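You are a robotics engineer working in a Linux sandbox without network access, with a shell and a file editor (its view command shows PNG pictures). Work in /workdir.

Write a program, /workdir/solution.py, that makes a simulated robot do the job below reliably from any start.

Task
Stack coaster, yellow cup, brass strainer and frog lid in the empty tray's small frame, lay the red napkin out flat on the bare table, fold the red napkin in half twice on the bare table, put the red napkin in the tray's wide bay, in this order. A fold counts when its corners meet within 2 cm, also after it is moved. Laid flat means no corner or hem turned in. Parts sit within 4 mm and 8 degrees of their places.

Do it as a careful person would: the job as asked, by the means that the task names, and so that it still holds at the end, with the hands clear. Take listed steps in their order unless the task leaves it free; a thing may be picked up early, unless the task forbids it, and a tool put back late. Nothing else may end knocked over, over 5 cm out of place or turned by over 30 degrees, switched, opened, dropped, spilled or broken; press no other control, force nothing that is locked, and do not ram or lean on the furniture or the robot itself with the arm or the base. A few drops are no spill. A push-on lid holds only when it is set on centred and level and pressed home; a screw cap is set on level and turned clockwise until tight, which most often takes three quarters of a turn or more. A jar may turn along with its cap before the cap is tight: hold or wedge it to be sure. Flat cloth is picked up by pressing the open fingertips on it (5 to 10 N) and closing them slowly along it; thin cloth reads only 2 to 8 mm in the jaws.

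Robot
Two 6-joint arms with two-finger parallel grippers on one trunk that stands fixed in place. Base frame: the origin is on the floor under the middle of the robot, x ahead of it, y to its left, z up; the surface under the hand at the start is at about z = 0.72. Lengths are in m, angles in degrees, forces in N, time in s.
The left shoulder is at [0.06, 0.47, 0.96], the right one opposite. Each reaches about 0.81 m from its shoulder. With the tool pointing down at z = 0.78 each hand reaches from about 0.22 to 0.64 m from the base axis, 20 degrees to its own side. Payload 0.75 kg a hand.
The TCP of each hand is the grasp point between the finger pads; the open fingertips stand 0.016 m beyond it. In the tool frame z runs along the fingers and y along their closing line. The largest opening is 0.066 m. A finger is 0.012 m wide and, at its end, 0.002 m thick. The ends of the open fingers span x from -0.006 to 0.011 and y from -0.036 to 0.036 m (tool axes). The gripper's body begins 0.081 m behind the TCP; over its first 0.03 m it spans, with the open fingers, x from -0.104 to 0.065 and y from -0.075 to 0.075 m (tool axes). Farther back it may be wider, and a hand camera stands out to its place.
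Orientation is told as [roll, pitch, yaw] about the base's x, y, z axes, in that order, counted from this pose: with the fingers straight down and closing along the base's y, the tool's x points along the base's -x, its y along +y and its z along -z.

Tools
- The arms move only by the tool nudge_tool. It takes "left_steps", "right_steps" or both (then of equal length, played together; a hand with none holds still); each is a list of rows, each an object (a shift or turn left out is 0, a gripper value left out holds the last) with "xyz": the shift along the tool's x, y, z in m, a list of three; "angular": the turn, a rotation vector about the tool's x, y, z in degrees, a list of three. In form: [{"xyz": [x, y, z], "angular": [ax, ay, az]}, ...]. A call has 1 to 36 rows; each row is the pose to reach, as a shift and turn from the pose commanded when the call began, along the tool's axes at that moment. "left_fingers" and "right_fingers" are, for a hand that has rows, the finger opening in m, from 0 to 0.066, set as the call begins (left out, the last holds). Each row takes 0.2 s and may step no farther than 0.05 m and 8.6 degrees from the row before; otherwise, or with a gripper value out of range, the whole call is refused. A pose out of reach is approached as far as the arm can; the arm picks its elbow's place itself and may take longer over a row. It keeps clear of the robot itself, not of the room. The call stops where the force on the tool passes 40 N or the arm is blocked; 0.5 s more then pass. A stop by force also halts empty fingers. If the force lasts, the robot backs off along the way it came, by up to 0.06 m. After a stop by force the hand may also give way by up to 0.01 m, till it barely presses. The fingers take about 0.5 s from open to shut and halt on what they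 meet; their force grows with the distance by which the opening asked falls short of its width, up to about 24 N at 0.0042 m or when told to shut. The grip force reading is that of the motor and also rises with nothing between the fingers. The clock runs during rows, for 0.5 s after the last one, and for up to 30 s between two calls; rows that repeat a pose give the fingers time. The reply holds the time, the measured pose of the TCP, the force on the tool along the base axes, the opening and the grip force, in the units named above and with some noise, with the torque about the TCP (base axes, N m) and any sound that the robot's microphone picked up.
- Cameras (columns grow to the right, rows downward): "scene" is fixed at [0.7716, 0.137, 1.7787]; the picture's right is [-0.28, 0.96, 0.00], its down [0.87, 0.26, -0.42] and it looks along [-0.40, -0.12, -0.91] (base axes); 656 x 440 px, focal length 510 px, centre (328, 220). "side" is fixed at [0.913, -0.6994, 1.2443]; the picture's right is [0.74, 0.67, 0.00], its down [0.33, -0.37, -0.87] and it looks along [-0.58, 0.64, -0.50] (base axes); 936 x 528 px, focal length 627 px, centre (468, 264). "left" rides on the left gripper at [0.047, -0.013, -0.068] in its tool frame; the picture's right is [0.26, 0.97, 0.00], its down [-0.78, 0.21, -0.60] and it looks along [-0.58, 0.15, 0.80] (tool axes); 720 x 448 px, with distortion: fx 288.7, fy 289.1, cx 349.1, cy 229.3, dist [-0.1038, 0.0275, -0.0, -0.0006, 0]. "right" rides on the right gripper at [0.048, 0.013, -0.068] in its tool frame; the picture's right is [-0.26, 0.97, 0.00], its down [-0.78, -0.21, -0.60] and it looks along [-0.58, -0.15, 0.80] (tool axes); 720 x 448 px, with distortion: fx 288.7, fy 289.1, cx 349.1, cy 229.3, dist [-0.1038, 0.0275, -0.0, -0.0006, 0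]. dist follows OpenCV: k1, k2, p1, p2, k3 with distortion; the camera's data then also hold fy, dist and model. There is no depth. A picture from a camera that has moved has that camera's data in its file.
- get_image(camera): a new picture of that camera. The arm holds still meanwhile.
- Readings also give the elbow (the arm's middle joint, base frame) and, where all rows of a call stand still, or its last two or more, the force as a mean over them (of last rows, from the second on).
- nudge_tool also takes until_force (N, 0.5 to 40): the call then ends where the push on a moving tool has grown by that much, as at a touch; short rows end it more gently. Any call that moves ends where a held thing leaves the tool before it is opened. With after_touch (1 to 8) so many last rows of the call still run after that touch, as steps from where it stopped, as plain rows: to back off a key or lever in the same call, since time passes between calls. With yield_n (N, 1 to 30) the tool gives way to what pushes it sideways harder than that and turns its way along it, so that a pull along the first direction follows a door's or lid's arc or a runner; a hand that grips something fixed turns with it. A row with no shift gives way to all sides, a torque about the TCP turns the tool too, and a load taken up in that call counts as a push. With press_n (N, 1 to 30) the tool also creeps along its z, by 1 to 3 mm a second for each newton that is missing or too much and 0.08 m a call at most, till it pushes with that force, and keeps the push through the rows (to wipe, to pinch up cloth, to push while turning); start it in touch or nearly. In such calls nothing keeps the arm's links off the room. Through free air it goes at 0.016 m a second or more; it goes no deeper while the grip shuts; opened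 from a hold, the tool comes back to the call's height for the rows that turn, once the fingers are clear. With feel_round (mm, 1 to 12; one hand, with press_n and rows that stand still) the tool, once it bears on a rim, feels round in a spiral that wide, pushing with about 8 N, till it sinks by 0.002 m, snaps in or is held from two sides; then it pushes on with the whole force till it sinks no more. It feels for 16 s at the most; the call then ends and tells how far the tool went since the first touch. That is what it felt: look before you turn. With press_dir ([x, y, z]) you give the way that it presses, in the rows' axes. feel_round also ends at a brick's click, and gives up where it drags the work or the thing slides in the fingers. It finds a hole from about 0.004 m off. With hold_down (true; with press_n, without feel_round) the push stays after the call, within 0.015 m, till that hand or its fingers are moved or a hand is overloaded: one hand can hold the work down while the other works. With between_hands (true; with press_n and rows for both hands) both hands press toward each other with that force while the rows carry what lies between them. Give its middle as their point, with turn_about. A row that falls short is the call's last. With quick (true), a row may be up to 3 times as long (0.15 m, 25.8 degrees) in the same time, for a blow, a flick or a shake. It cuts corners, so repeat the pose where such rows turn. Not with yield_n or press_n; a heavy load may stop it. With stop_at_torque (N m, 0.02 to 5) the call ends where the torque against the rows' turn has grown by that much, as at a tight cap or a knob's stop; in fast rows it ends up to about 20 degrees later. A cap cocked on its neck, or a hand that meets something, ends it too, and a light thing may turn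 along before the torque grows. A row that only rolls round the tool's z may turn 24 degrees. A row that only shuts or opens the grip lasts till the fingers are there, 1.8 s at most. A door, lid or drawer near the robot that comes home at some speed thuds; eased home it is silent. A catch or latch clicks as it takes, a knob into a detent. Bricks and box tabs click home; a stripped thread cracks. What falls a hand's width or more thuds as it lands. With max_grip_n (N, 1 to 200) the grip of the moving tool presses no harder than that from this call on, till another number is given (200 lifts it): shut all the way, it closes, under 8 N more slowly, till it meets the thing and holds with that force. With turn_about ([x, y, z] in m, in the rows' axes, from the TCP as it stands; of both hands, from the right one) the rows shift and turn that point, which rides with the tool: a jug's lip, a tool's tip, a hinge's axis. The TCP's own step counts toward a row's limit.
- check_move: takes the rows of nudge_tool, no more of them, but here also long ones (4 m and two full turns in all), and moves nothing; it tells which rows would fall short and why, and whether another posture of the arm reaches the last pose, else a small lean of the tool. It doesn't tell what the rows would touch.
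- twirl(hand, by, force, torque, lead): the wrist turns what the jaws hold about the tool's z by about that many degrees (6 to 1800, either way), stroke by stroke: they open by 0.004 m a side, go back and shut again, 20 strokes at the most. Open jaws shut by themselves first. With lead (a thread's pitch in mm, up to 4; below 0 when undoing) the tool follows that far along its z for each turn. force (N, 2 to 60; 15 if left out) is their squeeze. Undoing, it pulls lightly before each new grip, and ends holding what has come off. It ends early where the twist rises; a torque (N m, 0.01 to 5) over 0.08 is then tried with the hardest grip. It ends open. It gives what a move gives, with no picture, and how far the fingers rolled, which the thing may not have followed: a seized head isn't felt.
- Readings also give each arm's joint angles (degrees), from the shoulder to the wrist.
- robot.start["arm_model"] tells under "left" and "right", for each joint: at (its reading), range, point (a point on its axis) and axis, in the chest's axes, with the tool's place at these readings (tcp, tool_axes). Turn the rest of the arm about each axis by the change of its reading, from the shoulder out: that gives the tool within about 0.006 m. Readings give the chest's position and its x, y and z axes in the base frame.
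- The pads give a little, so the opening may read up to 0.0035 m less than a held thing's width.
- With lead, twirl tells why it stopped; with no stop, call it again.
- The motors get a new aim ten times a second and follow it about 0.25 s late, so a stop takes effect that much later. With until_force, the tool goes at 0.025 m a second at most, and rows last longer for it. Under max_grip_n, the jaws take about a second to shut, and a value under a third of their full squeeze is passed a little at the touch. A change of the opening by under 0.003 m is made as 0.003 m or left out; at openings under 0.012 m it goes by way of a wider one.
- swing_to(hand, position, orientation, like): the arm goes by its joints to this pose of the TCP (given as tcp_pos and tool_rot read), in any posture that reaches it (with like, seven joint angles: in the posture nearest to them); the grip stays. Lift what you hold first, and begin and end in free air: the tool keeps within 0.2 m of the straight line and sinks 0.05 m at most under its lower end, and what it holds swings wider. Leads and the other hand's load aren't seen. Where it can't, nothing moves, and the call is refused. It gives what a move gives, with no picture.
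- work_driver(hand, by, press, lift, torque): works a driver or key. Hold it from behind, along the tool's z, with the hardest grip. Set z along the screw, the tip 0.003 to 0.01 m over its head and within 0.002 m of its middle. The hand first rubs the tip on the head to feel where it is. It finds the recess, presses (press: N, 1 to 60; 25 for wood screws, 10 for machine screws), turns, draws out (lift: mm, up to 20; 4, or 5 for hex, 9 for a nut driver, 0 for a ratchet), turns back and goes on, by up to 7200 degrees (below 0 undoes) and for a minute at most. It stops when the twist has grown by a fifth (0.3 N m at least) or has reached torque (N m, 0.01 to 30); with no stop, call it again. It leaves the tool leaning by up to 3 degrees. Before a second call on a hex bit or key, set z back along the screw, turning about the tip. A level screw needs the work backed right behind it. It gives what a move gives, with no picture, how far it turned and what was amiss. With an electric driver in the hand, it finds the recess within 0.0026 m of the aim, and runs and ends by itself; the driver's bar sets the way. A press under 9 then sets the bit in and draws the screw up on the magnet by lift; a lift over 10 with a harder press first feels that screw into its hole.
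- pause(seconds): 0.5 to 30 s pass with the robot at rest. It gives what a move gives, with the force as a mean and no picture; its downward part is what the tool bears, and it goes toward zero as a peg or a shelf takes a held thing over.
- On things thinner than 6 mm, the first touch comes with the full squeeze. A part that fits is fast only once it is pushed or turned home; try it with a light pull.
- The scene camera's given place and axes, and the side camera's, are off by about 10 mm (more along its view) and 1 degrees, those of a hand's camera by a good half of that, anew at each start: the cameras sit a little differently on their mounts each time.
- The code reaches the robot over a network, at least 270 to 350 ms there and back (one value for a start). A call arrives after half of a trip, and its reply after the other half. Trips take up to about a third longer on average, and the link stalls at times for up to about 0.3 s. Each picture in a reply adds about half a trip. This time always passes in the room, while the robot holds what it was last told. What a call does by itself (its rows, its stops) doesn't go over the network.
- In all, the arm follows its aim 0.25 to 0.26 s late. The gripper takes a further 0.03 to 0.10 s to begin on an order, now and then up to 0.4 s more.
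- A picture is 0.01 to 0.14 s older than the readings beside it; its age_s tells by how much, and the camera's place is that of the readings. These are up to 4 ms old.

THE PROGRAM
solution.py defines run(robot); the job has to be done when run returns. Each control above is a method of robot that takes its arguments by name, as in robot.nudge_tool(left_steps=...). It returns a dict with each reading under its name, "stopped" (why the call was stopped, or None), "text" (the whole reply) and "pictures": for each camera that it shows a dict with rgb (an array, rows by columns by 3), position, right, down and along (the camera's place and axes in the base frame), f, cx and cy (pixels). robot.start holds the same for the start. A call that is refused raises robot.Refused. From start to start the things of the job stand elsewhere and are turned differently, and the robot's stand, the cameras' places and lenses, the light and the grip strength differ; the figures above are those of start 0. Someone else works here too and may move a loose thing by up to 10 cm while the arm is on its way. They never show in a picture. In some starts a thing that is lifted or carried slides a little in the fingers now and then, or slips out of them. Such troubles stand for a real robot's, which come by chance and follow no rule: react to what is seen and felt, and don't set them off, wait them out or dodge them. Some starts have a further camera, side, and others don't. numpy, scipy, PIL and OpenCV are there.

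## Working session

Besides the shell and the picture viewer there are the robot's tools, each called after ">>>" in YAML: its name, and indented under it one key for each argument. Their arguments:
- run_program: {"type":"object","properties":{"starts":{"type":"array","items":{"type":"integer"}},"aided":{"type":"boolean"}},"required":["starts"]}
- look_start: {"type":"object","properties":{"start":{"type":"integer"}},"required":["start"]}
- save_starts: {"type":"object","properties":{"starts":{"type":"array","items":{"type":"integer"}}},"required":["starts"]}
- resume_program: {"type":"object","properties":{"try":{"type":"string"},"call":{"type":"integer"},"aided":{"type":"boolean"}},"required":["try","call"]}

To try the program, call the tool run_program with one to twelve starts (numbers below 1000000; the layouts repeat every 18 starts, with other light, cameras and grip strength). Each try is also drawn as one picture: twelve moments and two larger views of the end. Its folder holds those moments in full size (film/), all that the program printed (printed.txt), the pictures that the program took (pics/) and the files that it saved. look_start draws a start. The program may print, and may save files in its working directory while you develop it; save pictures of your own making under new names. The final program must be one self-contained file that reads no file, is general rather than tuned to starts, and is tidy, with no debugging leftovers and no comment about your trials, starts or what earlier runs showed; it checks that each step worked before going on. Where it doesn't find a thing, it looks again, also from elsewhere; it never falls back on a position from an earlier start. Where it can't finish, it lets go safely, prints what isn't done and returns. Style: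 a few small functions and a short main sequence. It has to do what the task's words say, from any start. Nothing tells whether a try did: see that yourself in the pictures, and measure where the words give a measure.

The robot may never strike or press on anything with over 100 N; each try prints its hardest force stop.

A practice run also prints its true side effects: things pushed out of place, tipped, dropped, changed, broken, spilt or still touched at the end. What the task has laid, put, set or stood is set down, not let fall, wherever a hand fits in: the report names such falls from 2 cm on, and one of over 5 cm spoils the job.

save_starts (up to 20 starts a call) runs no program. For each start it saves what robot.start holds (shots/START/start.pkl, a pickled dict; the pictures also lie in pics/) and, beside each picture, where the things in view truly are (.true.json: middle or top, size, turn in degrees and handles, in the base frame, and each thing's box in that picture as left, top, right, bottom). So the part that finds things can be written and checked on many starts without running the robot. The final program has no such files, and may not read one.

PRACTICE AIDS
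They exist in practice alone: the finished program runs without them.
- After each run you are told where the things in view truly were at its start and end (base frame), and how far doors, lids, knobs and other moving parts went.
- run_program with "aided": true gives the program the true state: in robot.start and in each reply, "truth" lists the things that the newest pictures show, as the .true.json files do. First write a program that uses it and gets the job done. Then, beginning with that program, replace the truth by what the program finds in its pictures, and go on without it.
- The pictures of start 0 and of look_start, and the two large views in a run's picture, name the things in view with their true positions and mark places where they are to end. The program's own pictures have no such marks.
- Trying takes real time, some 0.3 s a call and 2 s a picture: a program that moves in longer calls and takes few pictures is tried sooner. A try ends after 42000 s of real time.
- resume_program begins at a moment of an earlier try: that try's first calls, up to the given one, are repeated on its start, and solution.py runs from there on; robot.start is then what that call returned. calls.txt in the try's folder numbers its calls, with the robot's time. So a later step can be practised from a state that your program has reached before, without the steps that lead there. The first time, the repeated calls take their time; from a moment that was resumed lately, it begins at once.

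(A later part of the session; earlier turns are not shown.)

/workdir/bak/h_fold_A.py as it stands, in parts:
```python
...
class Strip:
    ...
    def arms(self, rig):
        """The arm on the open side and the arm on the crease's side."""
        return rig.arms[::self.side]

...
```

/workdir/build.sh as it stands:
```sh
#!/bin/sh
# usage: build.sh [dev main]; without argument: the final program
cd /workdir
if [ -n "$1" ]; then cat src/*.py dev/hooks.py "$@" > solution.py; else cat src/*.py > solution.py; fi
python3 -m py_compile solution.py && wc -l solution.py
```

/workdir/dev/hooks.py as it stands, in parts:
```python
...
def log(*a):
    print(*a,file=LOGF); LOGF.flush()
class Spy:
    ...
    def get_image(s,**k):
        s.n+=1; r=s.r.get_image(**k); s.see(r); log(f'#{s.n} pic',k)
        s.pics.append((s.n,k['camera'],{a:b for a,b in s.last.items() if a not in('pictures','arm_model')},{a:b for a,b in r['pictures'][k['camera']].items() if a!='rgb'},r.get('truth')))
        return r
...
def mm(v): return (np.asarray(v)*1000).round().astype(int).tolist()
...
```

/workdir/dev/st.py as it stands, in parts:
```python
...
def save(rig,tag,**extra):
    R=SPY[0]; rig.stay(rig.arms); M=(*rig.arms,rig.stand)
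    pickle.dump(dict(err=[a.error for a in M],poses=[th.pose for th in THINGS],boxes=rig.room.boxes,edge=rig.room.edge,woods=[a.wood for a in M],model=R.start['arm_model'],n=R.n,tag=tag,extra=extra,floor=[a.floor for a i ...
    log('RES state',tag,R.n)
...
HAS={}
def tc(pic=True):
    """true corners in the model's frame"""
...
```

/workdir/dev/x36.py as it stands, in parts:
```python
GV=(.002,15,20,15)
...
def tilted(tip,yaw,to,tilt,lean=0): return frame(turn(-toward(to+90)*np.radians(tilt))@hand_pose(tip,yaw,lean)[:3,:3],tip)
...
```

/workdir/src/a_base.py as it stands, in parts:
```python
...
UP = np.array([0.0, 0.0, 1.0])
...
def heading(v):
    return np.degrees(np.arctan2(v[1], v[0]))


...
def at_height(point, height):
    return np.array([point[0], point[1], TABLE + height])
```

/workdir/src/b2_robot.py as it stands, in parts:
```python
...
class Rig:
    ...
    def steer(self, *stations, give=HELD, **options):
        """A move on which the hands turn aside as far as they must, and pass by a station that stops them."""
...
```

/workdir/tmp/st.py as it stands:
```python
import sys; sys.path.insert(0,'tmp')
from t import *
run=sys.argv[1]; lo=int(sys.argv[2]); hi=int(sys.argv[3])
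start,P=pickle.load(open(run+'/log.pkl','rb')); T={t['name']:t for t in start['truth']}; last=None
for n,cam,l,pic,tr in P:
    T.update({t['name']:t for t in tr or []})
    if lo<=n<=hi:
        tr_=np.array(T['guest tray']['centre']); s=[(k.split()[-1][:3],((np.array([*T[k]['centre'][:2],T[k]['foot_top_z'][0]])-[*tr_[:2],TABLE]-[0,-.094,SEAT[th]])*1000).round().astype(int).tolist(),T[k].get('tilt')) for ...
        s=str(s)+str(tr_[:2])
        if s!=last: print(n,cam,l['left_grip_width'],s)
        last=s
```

```bash
cd /workdir && cat bak/src_166/g_lay.py; diff bak/src_166/f_cloth.py src/f_cloth.py; grep ^RES runs/190_*/dev.txt
```

```text
# ---------------------------------------------------------------- laying the napkin out

def lane(room, x, half):
    """The lowest and highest y along which a thing of this half width can be drawn over bare table toward x."""
    free = [y for y in np.arange(DISH.place[1], TRAY.place[1], .005)
            if room.bare([at_height([x + ahead, y], 0) for ahead in np.arange(0, SIDE, .02)], 0.005)]
    if len(free) * .005 < SIDE:
        raise Trouble("there is no room on the table for the napkin")
    half = min(half, (free[-1] - free[0]) / 2)
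    return free[0] + half, free[-1] - half


def lay_site(room):
    """Where the middle of the flat napkin's near hem is to lie."""
    x = max(room.edge + .03, .29)
    return at_height([x, np.clip(0, *lane(room, x, SIDE / 2 + .05))], 0)


def take_wad(rig, arm, wad, yaw):
    """Pinches a wad of the heaped napkin lightly, at about this heading."""
    options = [(abs(turn_) + lean, hand_pose(wad, yaw + turn_, lean)) for turn_ in range(-70, 71, 10) for lean in range(0, 41, 5)]
    over = rig.room.arm_strain(arm, np.array([pose for _, pose in options]), .06)[1].max(1)
    goal = options[np.argmin([cost for cost, _ in options] + 1e4 * np.maximum(over + .008, 0))][1]
    rig.travel({arm: shifted(goal, UP * .07)}, grip=.06, max_grip_n=12)
    if rig.room.top_near(wad, 0) > TABLE and not still_there(DISH, rig.look(arm)):
        return False
    rig.lower({arm: goal}, hover=.035, within=.002)
    rig.press(arm, 6, 3)
    rig.press(arm, 6, 1, grip=0)
    return arm.width > .002


def draw_out(rig, site):
    """Draws the napkin low out of the dish and away from the robot, so that two corners trail flat behind."""
    arm, yaw = rig.right, DISH.yaw + 90
    if take_wad(rig, arm, at_height(overview(rig, .02).middle + toward(yaw - 10) * .043, .008), yaw):
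        far = min(site[0] + .17, .52)
        reach = arm.shoulder[1] + np.sqrt(.69 ** 2 - (far - arm.shoulder[0]) ** 2)
        y = min(TRAY.place[1] - .225, reach, max(DISH.place[1] + .31, site[0] - .31))
        start, bend, end = arm.tip, at_height([site[0] + .075, y], .065), at_height([far, y], .05)
        turned_by = heading(arm.pose[:3, 1]) - 90 - yaw
        way = [(at_height(start, .07), yaw), (at_height(.6 * start + .4 * bend, .08), 95), (bend - [0, .04, 0], 88),
               (bend + [.025, -.01, 0], 70), (end, 50), (at_height(end, .015), 50)]
        rig.steer(*[{arm: hand_pose(tip, heading_ + turned_by, 10)} for tip, heading_ in way], speed=0.1, free=False)
    let_go(rig, [arm])


def flat_corners(outline):
    """The napkin's corners if it lies flat, with each of them sharp; else None."""
    corners = outline.corners()
    sides, diagonals = (norm(corners - np.roll(corners, step, 0)) for step in (1, 2))
    sharp = all(outline.tip_near(corner, .008, span=16, widest=115) for corner in corners)
    return corners if sharp and sides.min() > .24 and diagonals.min() > .355 and outline.area > .064 else None


def right_corner(rig, outline):
    """The corner for the right hand: on the bare table, in its reach and farthest to the near right. Or None."""
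    tips = [tip for tip in outline.tips(widest=110) if rig.room.bare([tip[0]], .012) and stance(rig, rig.right, *tip)[0] < NO_WAY]
    return max(tips, key=lambda tip: tip[0] @ toward(-98), default=None)


def take_in_turn(rig, outline, corner):
    """Pinches the right corner, pulls the near hem straight by it, and pinches the corner at the hem's other end."""
    left, right = rig.arms
    other = outline.rim[np.argmax(outline.rim @ toward(heading(corner[0] - outline.middle) - 85))]
    if not pinch_corners(rig, {right: corner}):
        return False
    way = min(heading(right.tip - other), -55)
    goal = at_height(other + toward(way) * max(norm(right.tip - other), .25), .025)
    goal[2] += rig.room.top_near(goal, .05) - TABLE
    rig.steer(lifted(now([right]), goal[2] - right.tip[2]), {right: hand_pose(goal, way + 135, 10)}, speed=0.08)
    corner = Outline(rig.look(), other, .12).tip_near(other, .06)
    return bool(corner) and pinch_corners(rig, {left: (corner[0], heading(right.tip - corner[0]) + 45)}) and has_cloth(right)


def spread(rig, site):
    """Lifts the napkin by the two held corners and lays it down from its far hem to the site."""
    far = min(.345, .675 - site[0])
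    rig.steer(lifted(now(rig.arms), .04), speed=0.08)
    rig.steer(hem(rig, site, 0, .08, .15), hem(rig, site, 0, .2, .31, 35), hem(rig, site, 0, far, .30, 55),
              give=(0.003, 15, 20, 15), free=False)
    rig.steer(*[hem(rig, site, 0, *station) for station in ((far - .005, .245, 55), (.205, .21, 35), (.125, .16, 20),
                                                            (.055, .08), (.012, .025))],
              give=(0.002, 15, 20, 15), speed=0.1, free=False)
    rig.steer(hem(rig, site, 0, .002, .006), speed=0.06, free=False)


def trails_flat(rig, site):
    """Whether the napkin lies stretched out beyond the hands, with both far corners sharp."""
    outline = Outline(rig.look(), site + [SIDE / 2, 0, 0], .22)
    far = [outline.tip_near(site + [.25, side * SIDE / 2, 0], .05, span=16, widest=115) for side in (1, -1)]
    return all(far) and norm(far[0][0] - far[1][0]) > .25 and all(
        norm(tip - arm.tip) > .236 for (tip, _), arm in zip(far, rig.arms))


def lay_out(rig):
    """Lays the napkin out flat and returns its corners."""
    for attempt in range(5):
        outline = overview(rig)
        if flat_corners(outline) is not None:
            return flat_corners(outline)
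        corner = norm((outline.middle - DISH.place)[:2]) > .08 and right_corner(rig, outline)
        if not corner:
            draw_out(rig, lay_site(rig.room))
            continue
        site = lay_site(rig.room)
        for _ in range(3 * take_in_turn(rig, outline, corner)):
            spread(rig, site)
            if not has_cloth(*rig.arms) or trails_flat(rig, site):
                break
        let_go(rig, rig.arms)
    raise Trouble("the napkin does not lie flat")
25c25,27
<         self.middle = points[cv2.fillPoly(np.zeros(red.shape, np.uint8), [rim], 1) > 0].mean(0)
---
>         inside = cv2.fillPoly(np.zeros(red.shape, np.uint8), [rim], 1)
>         self.middle = points[inside > 0].mean(0)
>         self.inner = points[::4, ::4][ndimage.distance_transform_edt(inside)[::4, ::4] * cell > .026]
28c30
<         """Its corners, each a point and the heading into the cloth, as judged over span mm of rim."""
---
>         """Its corners anticlockwise, each a point and the heading into the cloth, as judged over span mm of rim."""
30c32
<         sharp = np.where(np.cross(ahead, back)[:, 2] > 0, dot(back, ahead), -1)
---
>         sharp = np.where(np.cross(ahead, back)[:, 2] > 0, dot(back, ahead), -1) + 1e-9 * np.arange(len(back))
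42a45,55
>     def farthest(self, corner, way):
>         """The point of the rim near a corner that lies farthest along a way; None if that is out of sight."""
>         near = norm((self.rim - corner)[:, :2]) < .045
>         index = np.argmax(self.rim @ way + near)
>         return self.rim[index] if near[index] and self.real[index] else None
> 
>     def fills(self, length, width, slack):
>         """Whether it is about a rectangle of this size."""
>         size = sorted(cv2.minAreaRect(self.rim[:, :2].astype(np.float32))[1])
>         return np.allclose(size, [width, length], atol=slack) and self.area > (.92 - 6 * slack) * size[0] * size[1]
> 
113,116c126,129
< def hem(rig, middle, yaw, ahead, height, lean=10, half=HOLD):
<     """Both hands holding a hem across a heading, ahead of a point and at a height."""
<     return {arm: hand_pose(at_height(middle + toward(yaw) * ahead + toward(yaw + 90) * half * sign, height + arm.floor),
<                            yaw - 45 * sign, lean) for arm, sign in zip(rig.arms, (1, -1))}
---
> def hem(rig, site, ahead, height, lean):
>     """Both hands holding a hem by its corners, ahead of a point and at a height."""
>     return {arm: hand_pose(site + [ahead, HOLD * side, height + arm.floor], -45 * side, lean)
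>             for arm, side in zip(rig.arms, (1, -1))}
RES Q dict(do='km kd kt')
RES pair [469, -65, 720] 95 [[3, -1, 7], [-3, 1, 3]] [[281, -6, 12], [275, 6, 4]]
RES M [-20, 129, 0]
RES M pinch 0.002 10 [15, -18, 13] [-6, 112, 13] moved [[1, 0, 0], [0, -1, 0]]
RES lift [9, 106, 67] [[0, 16, 6], [-6, 14, 1]] [[-3, -2, -1], [-2, -2, 0]]
RES enter [15, 32, 3] [[14, 3, 9], [10, 8, 2]] [14, 32, 3]
RES trace [17, 19, 2] [[14, -3, 17], [13, -4, 2]]
RES shut 0.0022 [33, 18, 19] [[29, -2, 32], [30, -6, 20]] in [[-20, 6, -13], [-24, -2, -4]] [69, 38, -23]
RES state kd 253
RES ears [22, 7, 15]
RES dragged [[13, -21, 11], [9, -11, 4]] [[-16, 5, -12], [-22, 0, -3]] [0.002, 0.0022] ['hd-44 t53>-44', 'hd0 t18>91']
RES far end [-4, -7, 5] [-6, 125, 5]
RES turn 0 [[0, 1, 2], [0, 1, 0]] [[-127, 13, 137], [-133, 2, 127]] [-132, 25, 112] ['hd-9 t36>-25', 'hd1 t0>-167']
RES turn 1 [[1, 2, 3], [0, 1, 0]] [[-56, 16, 95], [-62, 5, 87]] [-65, 27, 69] ['hd29 t30>-18', 'hd1 t11>-53']
RES turn 2 [[9, 3, 2], [8, 2, 0]] [[-17, 14, 47], [-22, 2, 42]] [-25, 22, 20] ['hd60 t33>-6', 'hd3 t20>-13']
RES turn 3 [[23, 5, -4], [19, 3, -2]] [[-13, 18, 34], [-16, 5, 30]] [-21, 23, 10] ['hd63 t36>20', 'hd6 t25>-7']
RES M open [[4, -5, 7], [-4, 4, 1], [-22, 7, 36], [-26, -6, 32]]
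RES open [[3, -5, 7], [-3, 5, 1], [-12, 2, 33], [-20, -8, 26]]
RES out [[3, -5, 7], [-3, 5, 1], [-2, -3, 19], [-10, -10, 14]]
RES F2 [[4, -6, 2], [-4, 5, 1], [3, -6, 3], [-9, -11, 6]] 17 (0.28, 0.742)
RES state c2 288
```

```bash
cd /workdir && cat tmp/lib.py; cat tmp/zz.py; cat tmp/cs.py; grep -n "pic" runs/190_start77/dev.txt | head -60; ls runs/190_start77/pics | tail -50; cat src/e_stack.py | sed -n 1,60p
```

```text
import sys; sys.path.insert(0,"/workdir/tmp")
import pickle,sys,json,glob,time
for f in sorted(glob.glob('/workdir/src/*.py')): exec(compile(open(f).read(),f,'exec'))
np.set_printoptions(precision=3,suppress=True,linewidth=200)
def truth(n):
    T={}
    for f in glob.glob(f'/workdir/shots/{n}/pics/*.true.json'):
        for t in json.load(open(f))['things']: T[t['name']]=t
    if 'guest tray' not in T: b=T["tray's wide bay"]['top']; T['guest tray']=dict(centre=[b[0],b[1]-.044,.728],yaw=-90.,foot_top_z=[.72,.736])
    return T
def startof(n): return pickle.load(open(f'/workdir/shots/{n}/start.pkl','rb'))
def furnish_true(room,T):
    t=np.array(T['guest tray']['centre']); d=T['bamboo dish']
    room.put('tray',t,[.095,.14,.008]); room.put('stack',[t[0],t[1]-.0915,.775],[.026,.026,.055])
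    room.put('dish',d['centre'],[.086,.086,.011],d['yaw']); room.put('crate',[t[0]+.115+.2,t[1]+.04+.2,.875],[.2,.2,.155])
NAMES={'guest tray':TRAY,'bamboo dish':DISH,'wooden coaster':COASTER,'yellow guest cup':CUP,'brass strainer':STRAINER,'frog lid':LID}
def tpose(t):
    return level([*t['centre'][:2],t['foot_top_z'][0] if 'foot_top_z' in t else TABLE],t['yaw']+90)
def draw(view,things,im=None,s=1):
    im=cv2.resize(view.rgb[...,::-1].copy(),None,fx=s,fy=s,interpolation=cv2.INTER_CUBIC) if im is None else im
    for th in things:
        p=view.project(apply(th.pose,th.hull))
        if np.abs(p).max()<3000: cv2.polylines(im,[cv2.convexHull(((p+.5)*s*16-8).astype(np.int32))],True,(0,255,0),1,cv2.LINE_AA,4)
    return im
from mont import mont
from PIL import Image
class Fake:
    def __init__(s,start): s.start=start
def loadrun(run):
    start,P=pickle.load(open(run+'/log.pkl','rb')); rig=Rig(Fake(start)); V=[]; T={t['name']:t for t in start.get('truth',[])}
    F=sorted([f for f in glob.glob(run+'/pics/*.png') if '/000_' not in f],key=lambda f:int(f.split('/')[-1].split('_')[0]))[-len(P):]
    for (n,cam,last,pic,tr),f in zip(P,F):
        for a in rig.arms: a.note(last)
        T.update({t['name']:t for t in tr or []})
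        m=rig.stand if cam=='scene' else getattr(rig,cam,None)
        if m is None: continue
        v=View({**pic,'rgb':np.array(Image.open(f).convert('RGB'))},m,[a for a in rig.arms if a is not m]); v.n=n; v.f=f; v.T=dict(T); V.append(v)
    return rig,V,T
def loadcal(run,state):
    """views with the calibration of a saved state; each view keeps both hands' poses"""
    S=pickle.load(open(state,'rb')); start,P=pickle.load(open(run+'/log.pkl','rb')); start=dict(start); start['arm_model']=S['model']; rig=Rig(Fake(start)); V=[]
    for a,e,w in zip((*rig.arms,rig.stand),S['err'],S['woods']): a.error,a.wood=e,w
    for th,p in zip(THINGS,S['poses']): th.put(p)
    rig.room.boxes,rig.room.edge=S['boxes'],S['edge']; T={}
    F=sorted([f for f in glob.glob(run+'/pics/*.png') if '/000_' not in f],key=lambda f:int(f.split('/')[-1].split('_')[0]))[-len(P):]
    for (n,cam,last,pic,tr),f in zip(P,F):
        for a in rig.arms: a.note(last)
        T.update({t['name']:t for t in tr or []})
        m=rig.stand if cam=='scene' else getattr(rig,cam,None)
        if m is None: continue
        v=View({**pic,'rgb':np.array(Image.open(f).convert('RGB'))},m,[a for a in rig.arms if a is not m]); v.n=n; v.f=f; v.T=dict(T); v.hands=[(a.pose,a.width) for a in rig.arms]; V.append(v)
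    return rig,V
def statefor(run,tag='stacked'):
    """the state file saved in this run"""
    L=open(run+'/dev.txt').read().split('\n'); i=[k for k,l in enumerate(L) if l.startswith('RES state '+tag)][0]
    import re; t=float(re.search(r't=([\d.]+)',[l for l in L[:i] if l.startswith('#') and ' t=' in l][-1])[1]); n=int(L[i].split()[-1])
    return [f for f in glob.glob(f'/workdir/states/{t:.1f}_*.pkl') if pickle.load(open(f,'rb'))['n']==n][0]
import sys,glob
from PIL import Image,ImageDraw
import numpy as np
# zz.py RUN cols gamma n:box ...
r=sorted(glob.glob(f'runs/{sys.argv[1]}*'))[0]; cols=int(sys.argv[2]); g=float(sys.argv[3]); A=sys.argv[4:]; w=1400//cols; h=w*3//4; W=Image.new('RGB',(w*cols,h*((len(A)+cols-1)//cols))); box=None
for i,a in enumerate(A):
    n,*b=a.split(':'); box=eval(b[0]) if b else box; f=glob.glob(f'{r}/pics/{n}_*.png')[0]
    m=Image.fromarray(((np.asarray(Image.open(f).convert('RGB').crop(box).resize((w,h),Image.LANCZOS))/255.)**g*255).astype('uint8')); ImageDraw.Draw(m).text((3,3),n,fill=(0,255,0)); W.paste(m,(i%cols*w,i//cols*h))
W.save('tmp/v.png')
import sys,glob
from PIL import Image,ImageDraw
# cs.py RUN N [cols] [box]: the last N side (cropped) and hand pictures
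r=sorted(glob.glob(f'runs/{sys.argv[1]}_*'))[0]; n=int(sys.argv[2]); cols=int(sys.argv[3]) if len(sys.argv)>3 else 4
pat=sys.argv[4].split('|') if len(sys.argv)>4 else ['side','left','right']
box=eval(sys.argv[5]) if len(sys.argv)>5 else (370,190,690,410)
fs=[f for f in sorted(glob.glob(r+'/pics/*.png')) if any(p in f.split('/')[-1] for p in pat)][-n:]
w=1500//cols; h=w*11//16; W=Image.new('RGB',(w*cols,h*((len(fs)+cols-1)//cols)))
for i,f in enumerate(fs):
    m=Image.open(f); m=m.crop(box) if 'side' in f else m.crop((200,60,520,280)) if 'scene' in f else m
    m=m.resize((w,h),Image.LANCZOS); ImageDraw.Draw(m).text((3,3),f.split('/')[-1][:-4],fill=(0,255,0)); W.paste(m,(i%cols*w,i//cols*h))
W.save('tmp/v.png')
3:#226 pic {'camera': 'side'}
11:#229 pic {'camera': 'left'}
22:#234 pic {'camera': 'side'}
24:#236 pic {'camera': 'side'}
29:#238 pic {'camera': 'side'}
30:#239 pic {'camera': 'right'}
32:#240 pic {'camera': 'scene'}
38:#243 pic {'camera': 'right'}
41:#245 pic {'camera': 'side'}
42:#246 pic {'camera': 'right'}
46:#248 pic {'camera': 'side'}
47:#249 pic {'camera': 'right'}
50:#251 pic {'camera': 'side'}
51:#252 pic {'camera': 'right'}
55:#254 pic {'camera': 'side'}
61:#256 pic {'camera': 'side'}
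63:#257 pic {'camera': 'scene'}
64:#258 pic {'camera': 'right'}
65:#259 pic {'camera': 'left'}
71:#261 pic {'camera': 'side'}
77:#263 pic {'camera': 'side'}
83:#265 pic {'camera': 'side'}
85:#266 pic {'camera': 'scene'}
86:#267 pic {'camera': 'left'}
87:#268 pic {'camera': 'right'}
92:#270 pic {'camera': 'side'}
94:#271 pic {'camera': 'scene'}
95:#272 pic {'camera': 'left'}
96:#273 pic {'camera': 'right'}
103:#277 pic {'camera': 'side'}
106:#279 pic {'camera': 'side'}
111:#281 pic {'camera': 'side'}
121:#285 pic {'camera': 'scene'}
122:#286 pic {'camera': 'side'}
124:#287 pic {'camera': 'scene'}
289_side.json
289_side.png
290_right.json
290_right.png
292_side.json
292_side.png
293_right.json
293_right.png
295_side.json
295_side.png
297_side.json
297_side.png
298_scene.json
298_scene.png
299_right.json
299_right.png
300_left.json
300_left.png
302_side.json
302_side.png
304_side.json
304_side.png
306_side.json
306_side.png
307_scene.json
307_scene.png
308_left.json
308_left.png
309_right.json
309_right.png
311_side.json
311_side.png
312_scene.json
312_scene.png
313_left.json
313_left.png
314_right.json
314_right.png
318_side.json
318_side.png
320_side.json
320_side.png
322_side.json
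322_side.png
326_scene.json
326_scene.png
327_side.json
327_side.png
328_scene.json
328_scene.png


# ---------------------------------------------------------------- the stack

# Height of the fingertips over a part's foot when it is held, and of its foot over the table in the stack.
GRIP = {COASTER: .0038, CUP: .031, STRAINER: .0235, LID: .0035}
SEAT = {COASTER: .006, CUP: .020, STRAINER: .048, LID: .0735}
# How much of a part's outline shows clearly when it sits in its place.
CLEARLY = {COASTER: .62, CUP: .65, STRAINER: .55, LID: .5}
NO_WAY = 1e4


def seat(part):
    """The part's pose in the stack."""
    return TRAY.pose @ frame(position=[0, -.094, SEAT[part]])


def grip_pose(part, place, yaw, lean):
    sine = np.sin(np.radians(lean))
    return hand_pose(place + UP * (GRIP[part] + .007 * abs(sine)) + toward(yaw) * .006 * sine, yaw, lean)


def easiest(rig, arm, part, pose, lean, slack):
    """The heading at which the arm grips a part in this pose most easily, and what that costs."""
    outward = heading(pose[:3, 3] - arm.shoulder)
    turns = np.arange(-90, 91, 10) if part.round else np.add.outer([0, 180], [-slack, 0, slack]).ravel()
    yaws = outward + wrap(turns + (0 if part.round else heading(pose[:3, 0]) - outward))
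    poses = [shifted(grip_pose(part, pose[:3, 3], yaw, lean), UP * rise) for yaw in yaws for rise in (0, .05)]
    over = rig.room.arm_strain(arm, np.array(poses), OPEN)[1].reshape(len(yaws), -1).max(1)
    costs = 3000 * np.maximum(over + .012, 0) + np.abs(yaws - outward) / 10 + NO_WAY * (over > .003)
    costs += 0 if part.round else 2 * np.abs(wrap(turns, 180))
    return costs.min(), yaws[costs.argmin()]


def plan_grip(rig, part, start, goal):
    """The cost, arm, lean and headings of the best grip to take a part up and set it down at the goal."""
    plans = []
    for arm in rig.arms:
        for lean in range(-40, 56 if part is CUP else 46, 5):
            (cost, take), (more, put) = easiest(rig, arm, part, start, lean, 9), easiest(rig, arm, part, goal, lean, 0)
            plans.append((cost + more + abs(lean - 5) + 20 * (arm is rig.right), arm, lean, take, put))
    return min(plans, key=lambda plan: plan[0])


def find_again(rig, part):
    """Looks for a part that is not where it was, first with the scene camera, then with the hands'."""
    for arm in (None, *rig.arms):
        if arm:
            rig.travel({arm: aimed(at_height(TRAY.place + [.12, -.2, 0], 0), heading(TRAY.place - arm.shoulder), 20, .25)})
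        view = rig.look(arm) if arm else look_over(rig)
        if find_parts(view, [part], DISH.place - [.25, .1, 0], TRAY.place + [.38, .2, 0]):
            stacked = norm((part.place - seat(part)[:3, 3])[:2]) < .03
            part.put(shifted(part.pose, UP * (SEAT[part] if stacked else .007) * (rig.room.top_near(part.place, 0) > TABLE)))
            if part.fit([view]) > 0.3:
                return
        park(rig)
    raise Trouble(f"cannot find the {part.name}")


def still_there(part, view):
```

```bash
cd /workdir && python3 tmp/cs.py 190 12 4 "right" && echo ok
```

```text
ok
```

View /workdir/tmp/v.png

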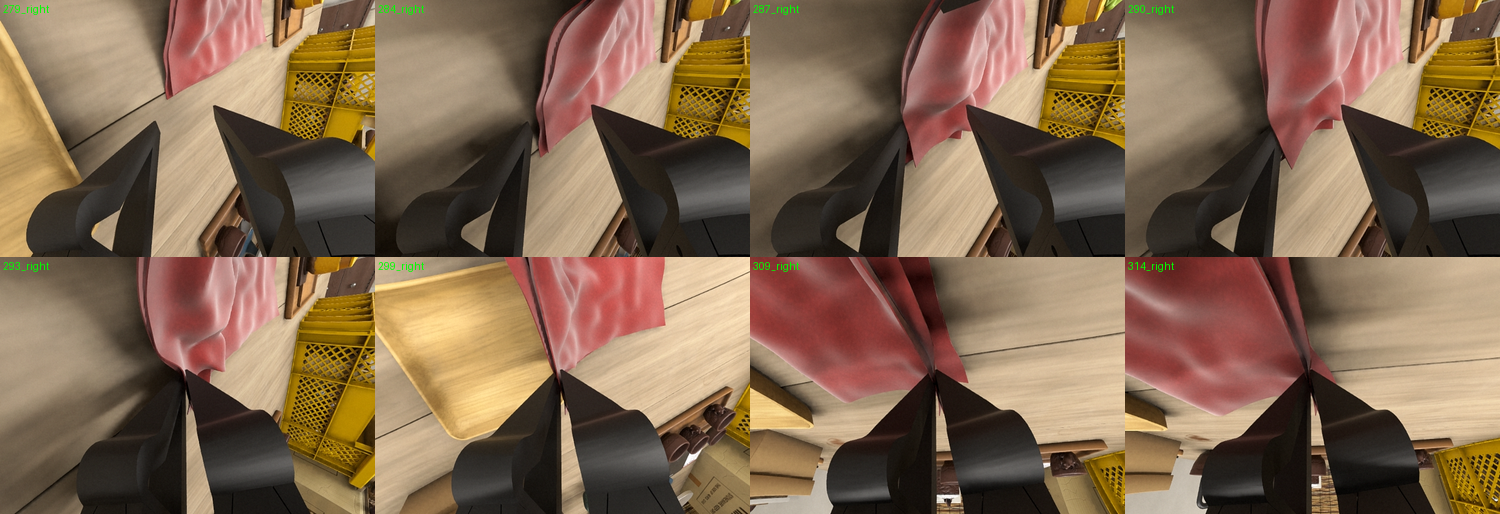

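```bash
cd /workdir && cat > dev/x43.py <<'E'
def kl(R,rig,Q):
    side=Q.get('side',1); A,B=rig.arms[::side]; D,u,v,near,far=HAS['fr']; c0=tc(False); UV=lambda p:mm(np.asarray(p)@np.array([u,v,UP]).T); t0=at_height(A.tip,0)
    save(rig,'km',o1=HAS['o1'],fr=HAS['fr'],earM=HAS['earM'])
    MH=lambda a,b,z,yaw=10,t=30:{A:tilted(t0+u*a+v*b+UP*z,heading(-u)+side*yaw,heading(-v)-side*20,t)}
    for p in Q.get('lifts',[(.004,-.006,.04),(.008,-.02,.072),(.01,-.035,.092),(.01,-.05,.108),(.01,-.06,.122),(.01,-.07,.14)]):
        rig.steer(MH(*p),give=GV,speed=.06); c=tc(); R.get_image(camera=B.side); log('RES lift',UV(A.tip-D),UV(c[near]-D),UV((c-c0)[far]))
    R.get_image(camera='scene')
E
tail -22 dev/x36.py; echo "dict(do='km kl')" > dev/q.txt; ./build.sh dev/st.py dev/pt.py dev/x36.py dev/x41.py dev/x43.py
```

```text
    def st(T,a,z,f,dm=0):
        """T: target corner; a: how far the held corner is short of it"""
        p=at_height(T,z)-u*a+v*depth; tipA=p-u*ear*(2*f-1); tipB=p+v*span-u*(.016*(2*f-1)+dm)
        return {A:pointing(tipA,hv,slope0+(s1-slope0)*min(1,2*f),side*(90-180*f)),B:tilted(tipB+UP*.004,hu-side*Q.get('yawM',170)*f,heading(tipB-B.shoulder),Q.get('leanM',20))}
    T0=c[far].mean(0); drag=Q.get('drag',.1); T=T0-u*drag; Ln=(T0-c[near].mean(0))@u
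    rig.steer(lifted(now(rig.arms),.03),give=GV,speed=.06)
    rig.steer(st(T,.275-drag,.075,.1),st(T,.27-drag+Q.get('more',.0),.135,.3),give=GV,speed=.07); c=tc(); log('RES up',UV((c-c0)[far]),[inhand(A,p) for p in c[near]],[a.width for a in rig.arms],UV(A.tip-c[far].mean(0)))
    for k,way in enumerate(Q.get('arc',[[(.15,.125,.45),(.105,.105,.6)],[(.065,.08,.78),(.035,.05,.92)],[(.012,.028,1)],[(0,.016,1)]])):
        T=c[far].mean(0); rig.steer(*[st(T,*p) for p in way],give=GV,speed=.06); c=tc(); log('RES turn',k,UV((c-c0)[far]),UV(c[near]-c[far].mean(0)),[show(a.pose) for a in rig.arms])
        if k==1: R.get_image(camera='scene')
    E=lambda c:UV(c[far+near]-at_height(c[far].mean(0),0)); R.get_image(camera=A.side); R.get_image(camera=B.side)
    rig.stay([B],grip=.03); rig.steer({B:shifted(B.pose,v*.01+UP*.05)},speed=.06,give=FREE); c=tc(); log('RES M open',E(c))
    rig.stay([A],grip=Q.get('op',.016)); c=tc(); log('RES open',E(c))
    rig.steer({A:shifted(A.pose,-v*.03+UP*.008)},speed=.04,give=GV); rig.steer(lifted(now([A]),.07),give=FREE); c=tc(); log('RES out',E(c))
    ol=overview(rig); c=tc(); log('RES F2',E(c),wide(c),tn()); top(rig.look(),ol.middle,.006,.12); save(rig,'c2',o1=HAS['o1'],pairs=HAS['pairs'])
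def run(robot):
    Q=popq(); R,rig,tag,X=begin(robot); HAS.update(rig=rig,**X)
    try:
        for f in Q.get('do','f1').split(): globals()[f](R,rig,Q)
    except Trouble as e: log('RES Trouble',e); tc()
    except Exception: log('RES Error',traceback.format_exc()[-600:])
    dump(R)
2036 solution.py
```

>>> resume_program:
  try: "runs/167_start77"
  call: 225
  aided: true

```text
start 77: the program ran to its end; ended at 451 s after 31 calls; force stops 0; side effects: guest napkin is still touched; picture: runs/192_start77/film.png
truly, at the start (base frame, m): wooden coaster middle [0.535, 0.364, 0.728], turned 6.0 degrees; yellow guest cup middle [0.655, 0.22, 0.745], turned 102.0 degrees; brass strainer middle [0.438, 0.171, 0.736], turned 28.0 degrees; frog lid middle [0.332, 0.219, 0.737], turned -62.0 degrees; red napkin middle [0.416, -0.261, 0.738], its own corners [[0.35, -0.178, 0.749], [0.328, -0.314, 0.748], [0.483, -0.345, 0.725], [0.498, -0.195, 0.73]], 31% lying open; bare table top [0.493, 0.14, 0.72], turned -90.0 degrees; tray's wide bay top [0.385, 0.464, 0.726], turned -90.0 degrees; guest tray middle [0.385, 0.42, 0.728], turned -90.0 degrees; bamboo dish middle [0.419, -0.262, 0.731], turned -97.0 degrees; spare wooden slat middle [0.692, 0.485, 0.886], turned -90.0 degrees; white tea cup middle [0.702, 0.558, 0.872], turned 145.0 degrees; purple-banded tea cup middle [0.665, 0.635, 0.876], turned 171.0 degrees; white-rimmed tasting cup middle [0.795, 0.253, 0.754], turned -160.0 degrees
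truly, at the end (base frame, m): wooden coaster middle [0.385, 0.326, 0.734], turned 90.0 degrees; yellow guest cup middle [0.386, 0.325, 0.765], turned 50.0 degrees; brass strainer middle [0.385, 0.324, 0.784], turned 41.0 degrees; frog lid middle [0.385, 0.323, 0.811], turned -25.0 degrees; red napkin middle [0.407, 0.032, 0.753], its own corners [[0.439, 0.177, 0.731], [0.428, 0.17, 0.724], [0.485, -0.098, 0.754], [0.487, -0.085, 0.759]], 36% lying open; bare table top [0.493, 0.14, 0.72], turned -90.0 degrees; tray's wide bay top [0.385, 0.464, 0.726], turned -90.0 degrees; bamboo dish middle [0.419, -0.262, 0.731], turned -97.0 degrees; box lid middle [0.62, -0.43, 0.806], turned -85.0 degrees; gift box middle [0.62, -0.43, 0.768], turned -85.0 degrees; tea serving jug middle [0.813, -0.169, 0.764], turned -130.0 degrees; black tasting cup middle [0.824, -0.03, 0.756], turned 125.0 degrees; moss-glazed tasting cup middle [0.799, 0.069, 0.754], turned 150.0 degrees; wooden tea tray middle [0.815, 0.115, 0.73], turned -91.0 degrees; slop bowl middle [0.83, -0.35, 0.755], turned -90.0 degrees
```

```bash
cd /workdir && grep ^RES runs/192_*/dev.txt; python3 tmp/cs.py 192 12 4 "side|right"
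```

```text
RES Q dict(do='km kl')
RES pair [469, -65, 720] 95 [[3, -1, 7], [-3, 1, 3]] [[281, -6, 12], [275, 6, 4]]
RES M [-20, 129, 0]
RES M pinch 0.002 10 [14, -16, 13] [-7, 113, 13] moved [[-1, 2, 0], [0, 0, 0]]
RES state km 237
RES lift [0, 109, 32] [[2, 4, 6], [-3, 1, 3]] [[0, 0, 1], [0, 0, 0]]
RES lift [0, 92, 74] [[-4, 5, 6], [-10, 3, 1]] [[-6, 3, 1], [-6, 3, 0]]
RES lift [5, 78, 92] [[-4, 5, 7], [-12, 4, 2]] [[-8, 5, 0], [-8, 5, 0]]
RES lift [4, 62, 110] [[-10, -2, 18], [-21, -1, 13]] [[-18, 12, -1], [-18, 11, 0]]
RES lift [2, 53, 126] [[-19, -6, 31], [-30, -3, 25]] [[-30, 14, -1], [-30, 14, 0]]
RES lift [6, 42, 133] [[-16, -17, 38], [-29, -14, 33]] [[-32, 16, 0], [-33, 16, 0]]
```

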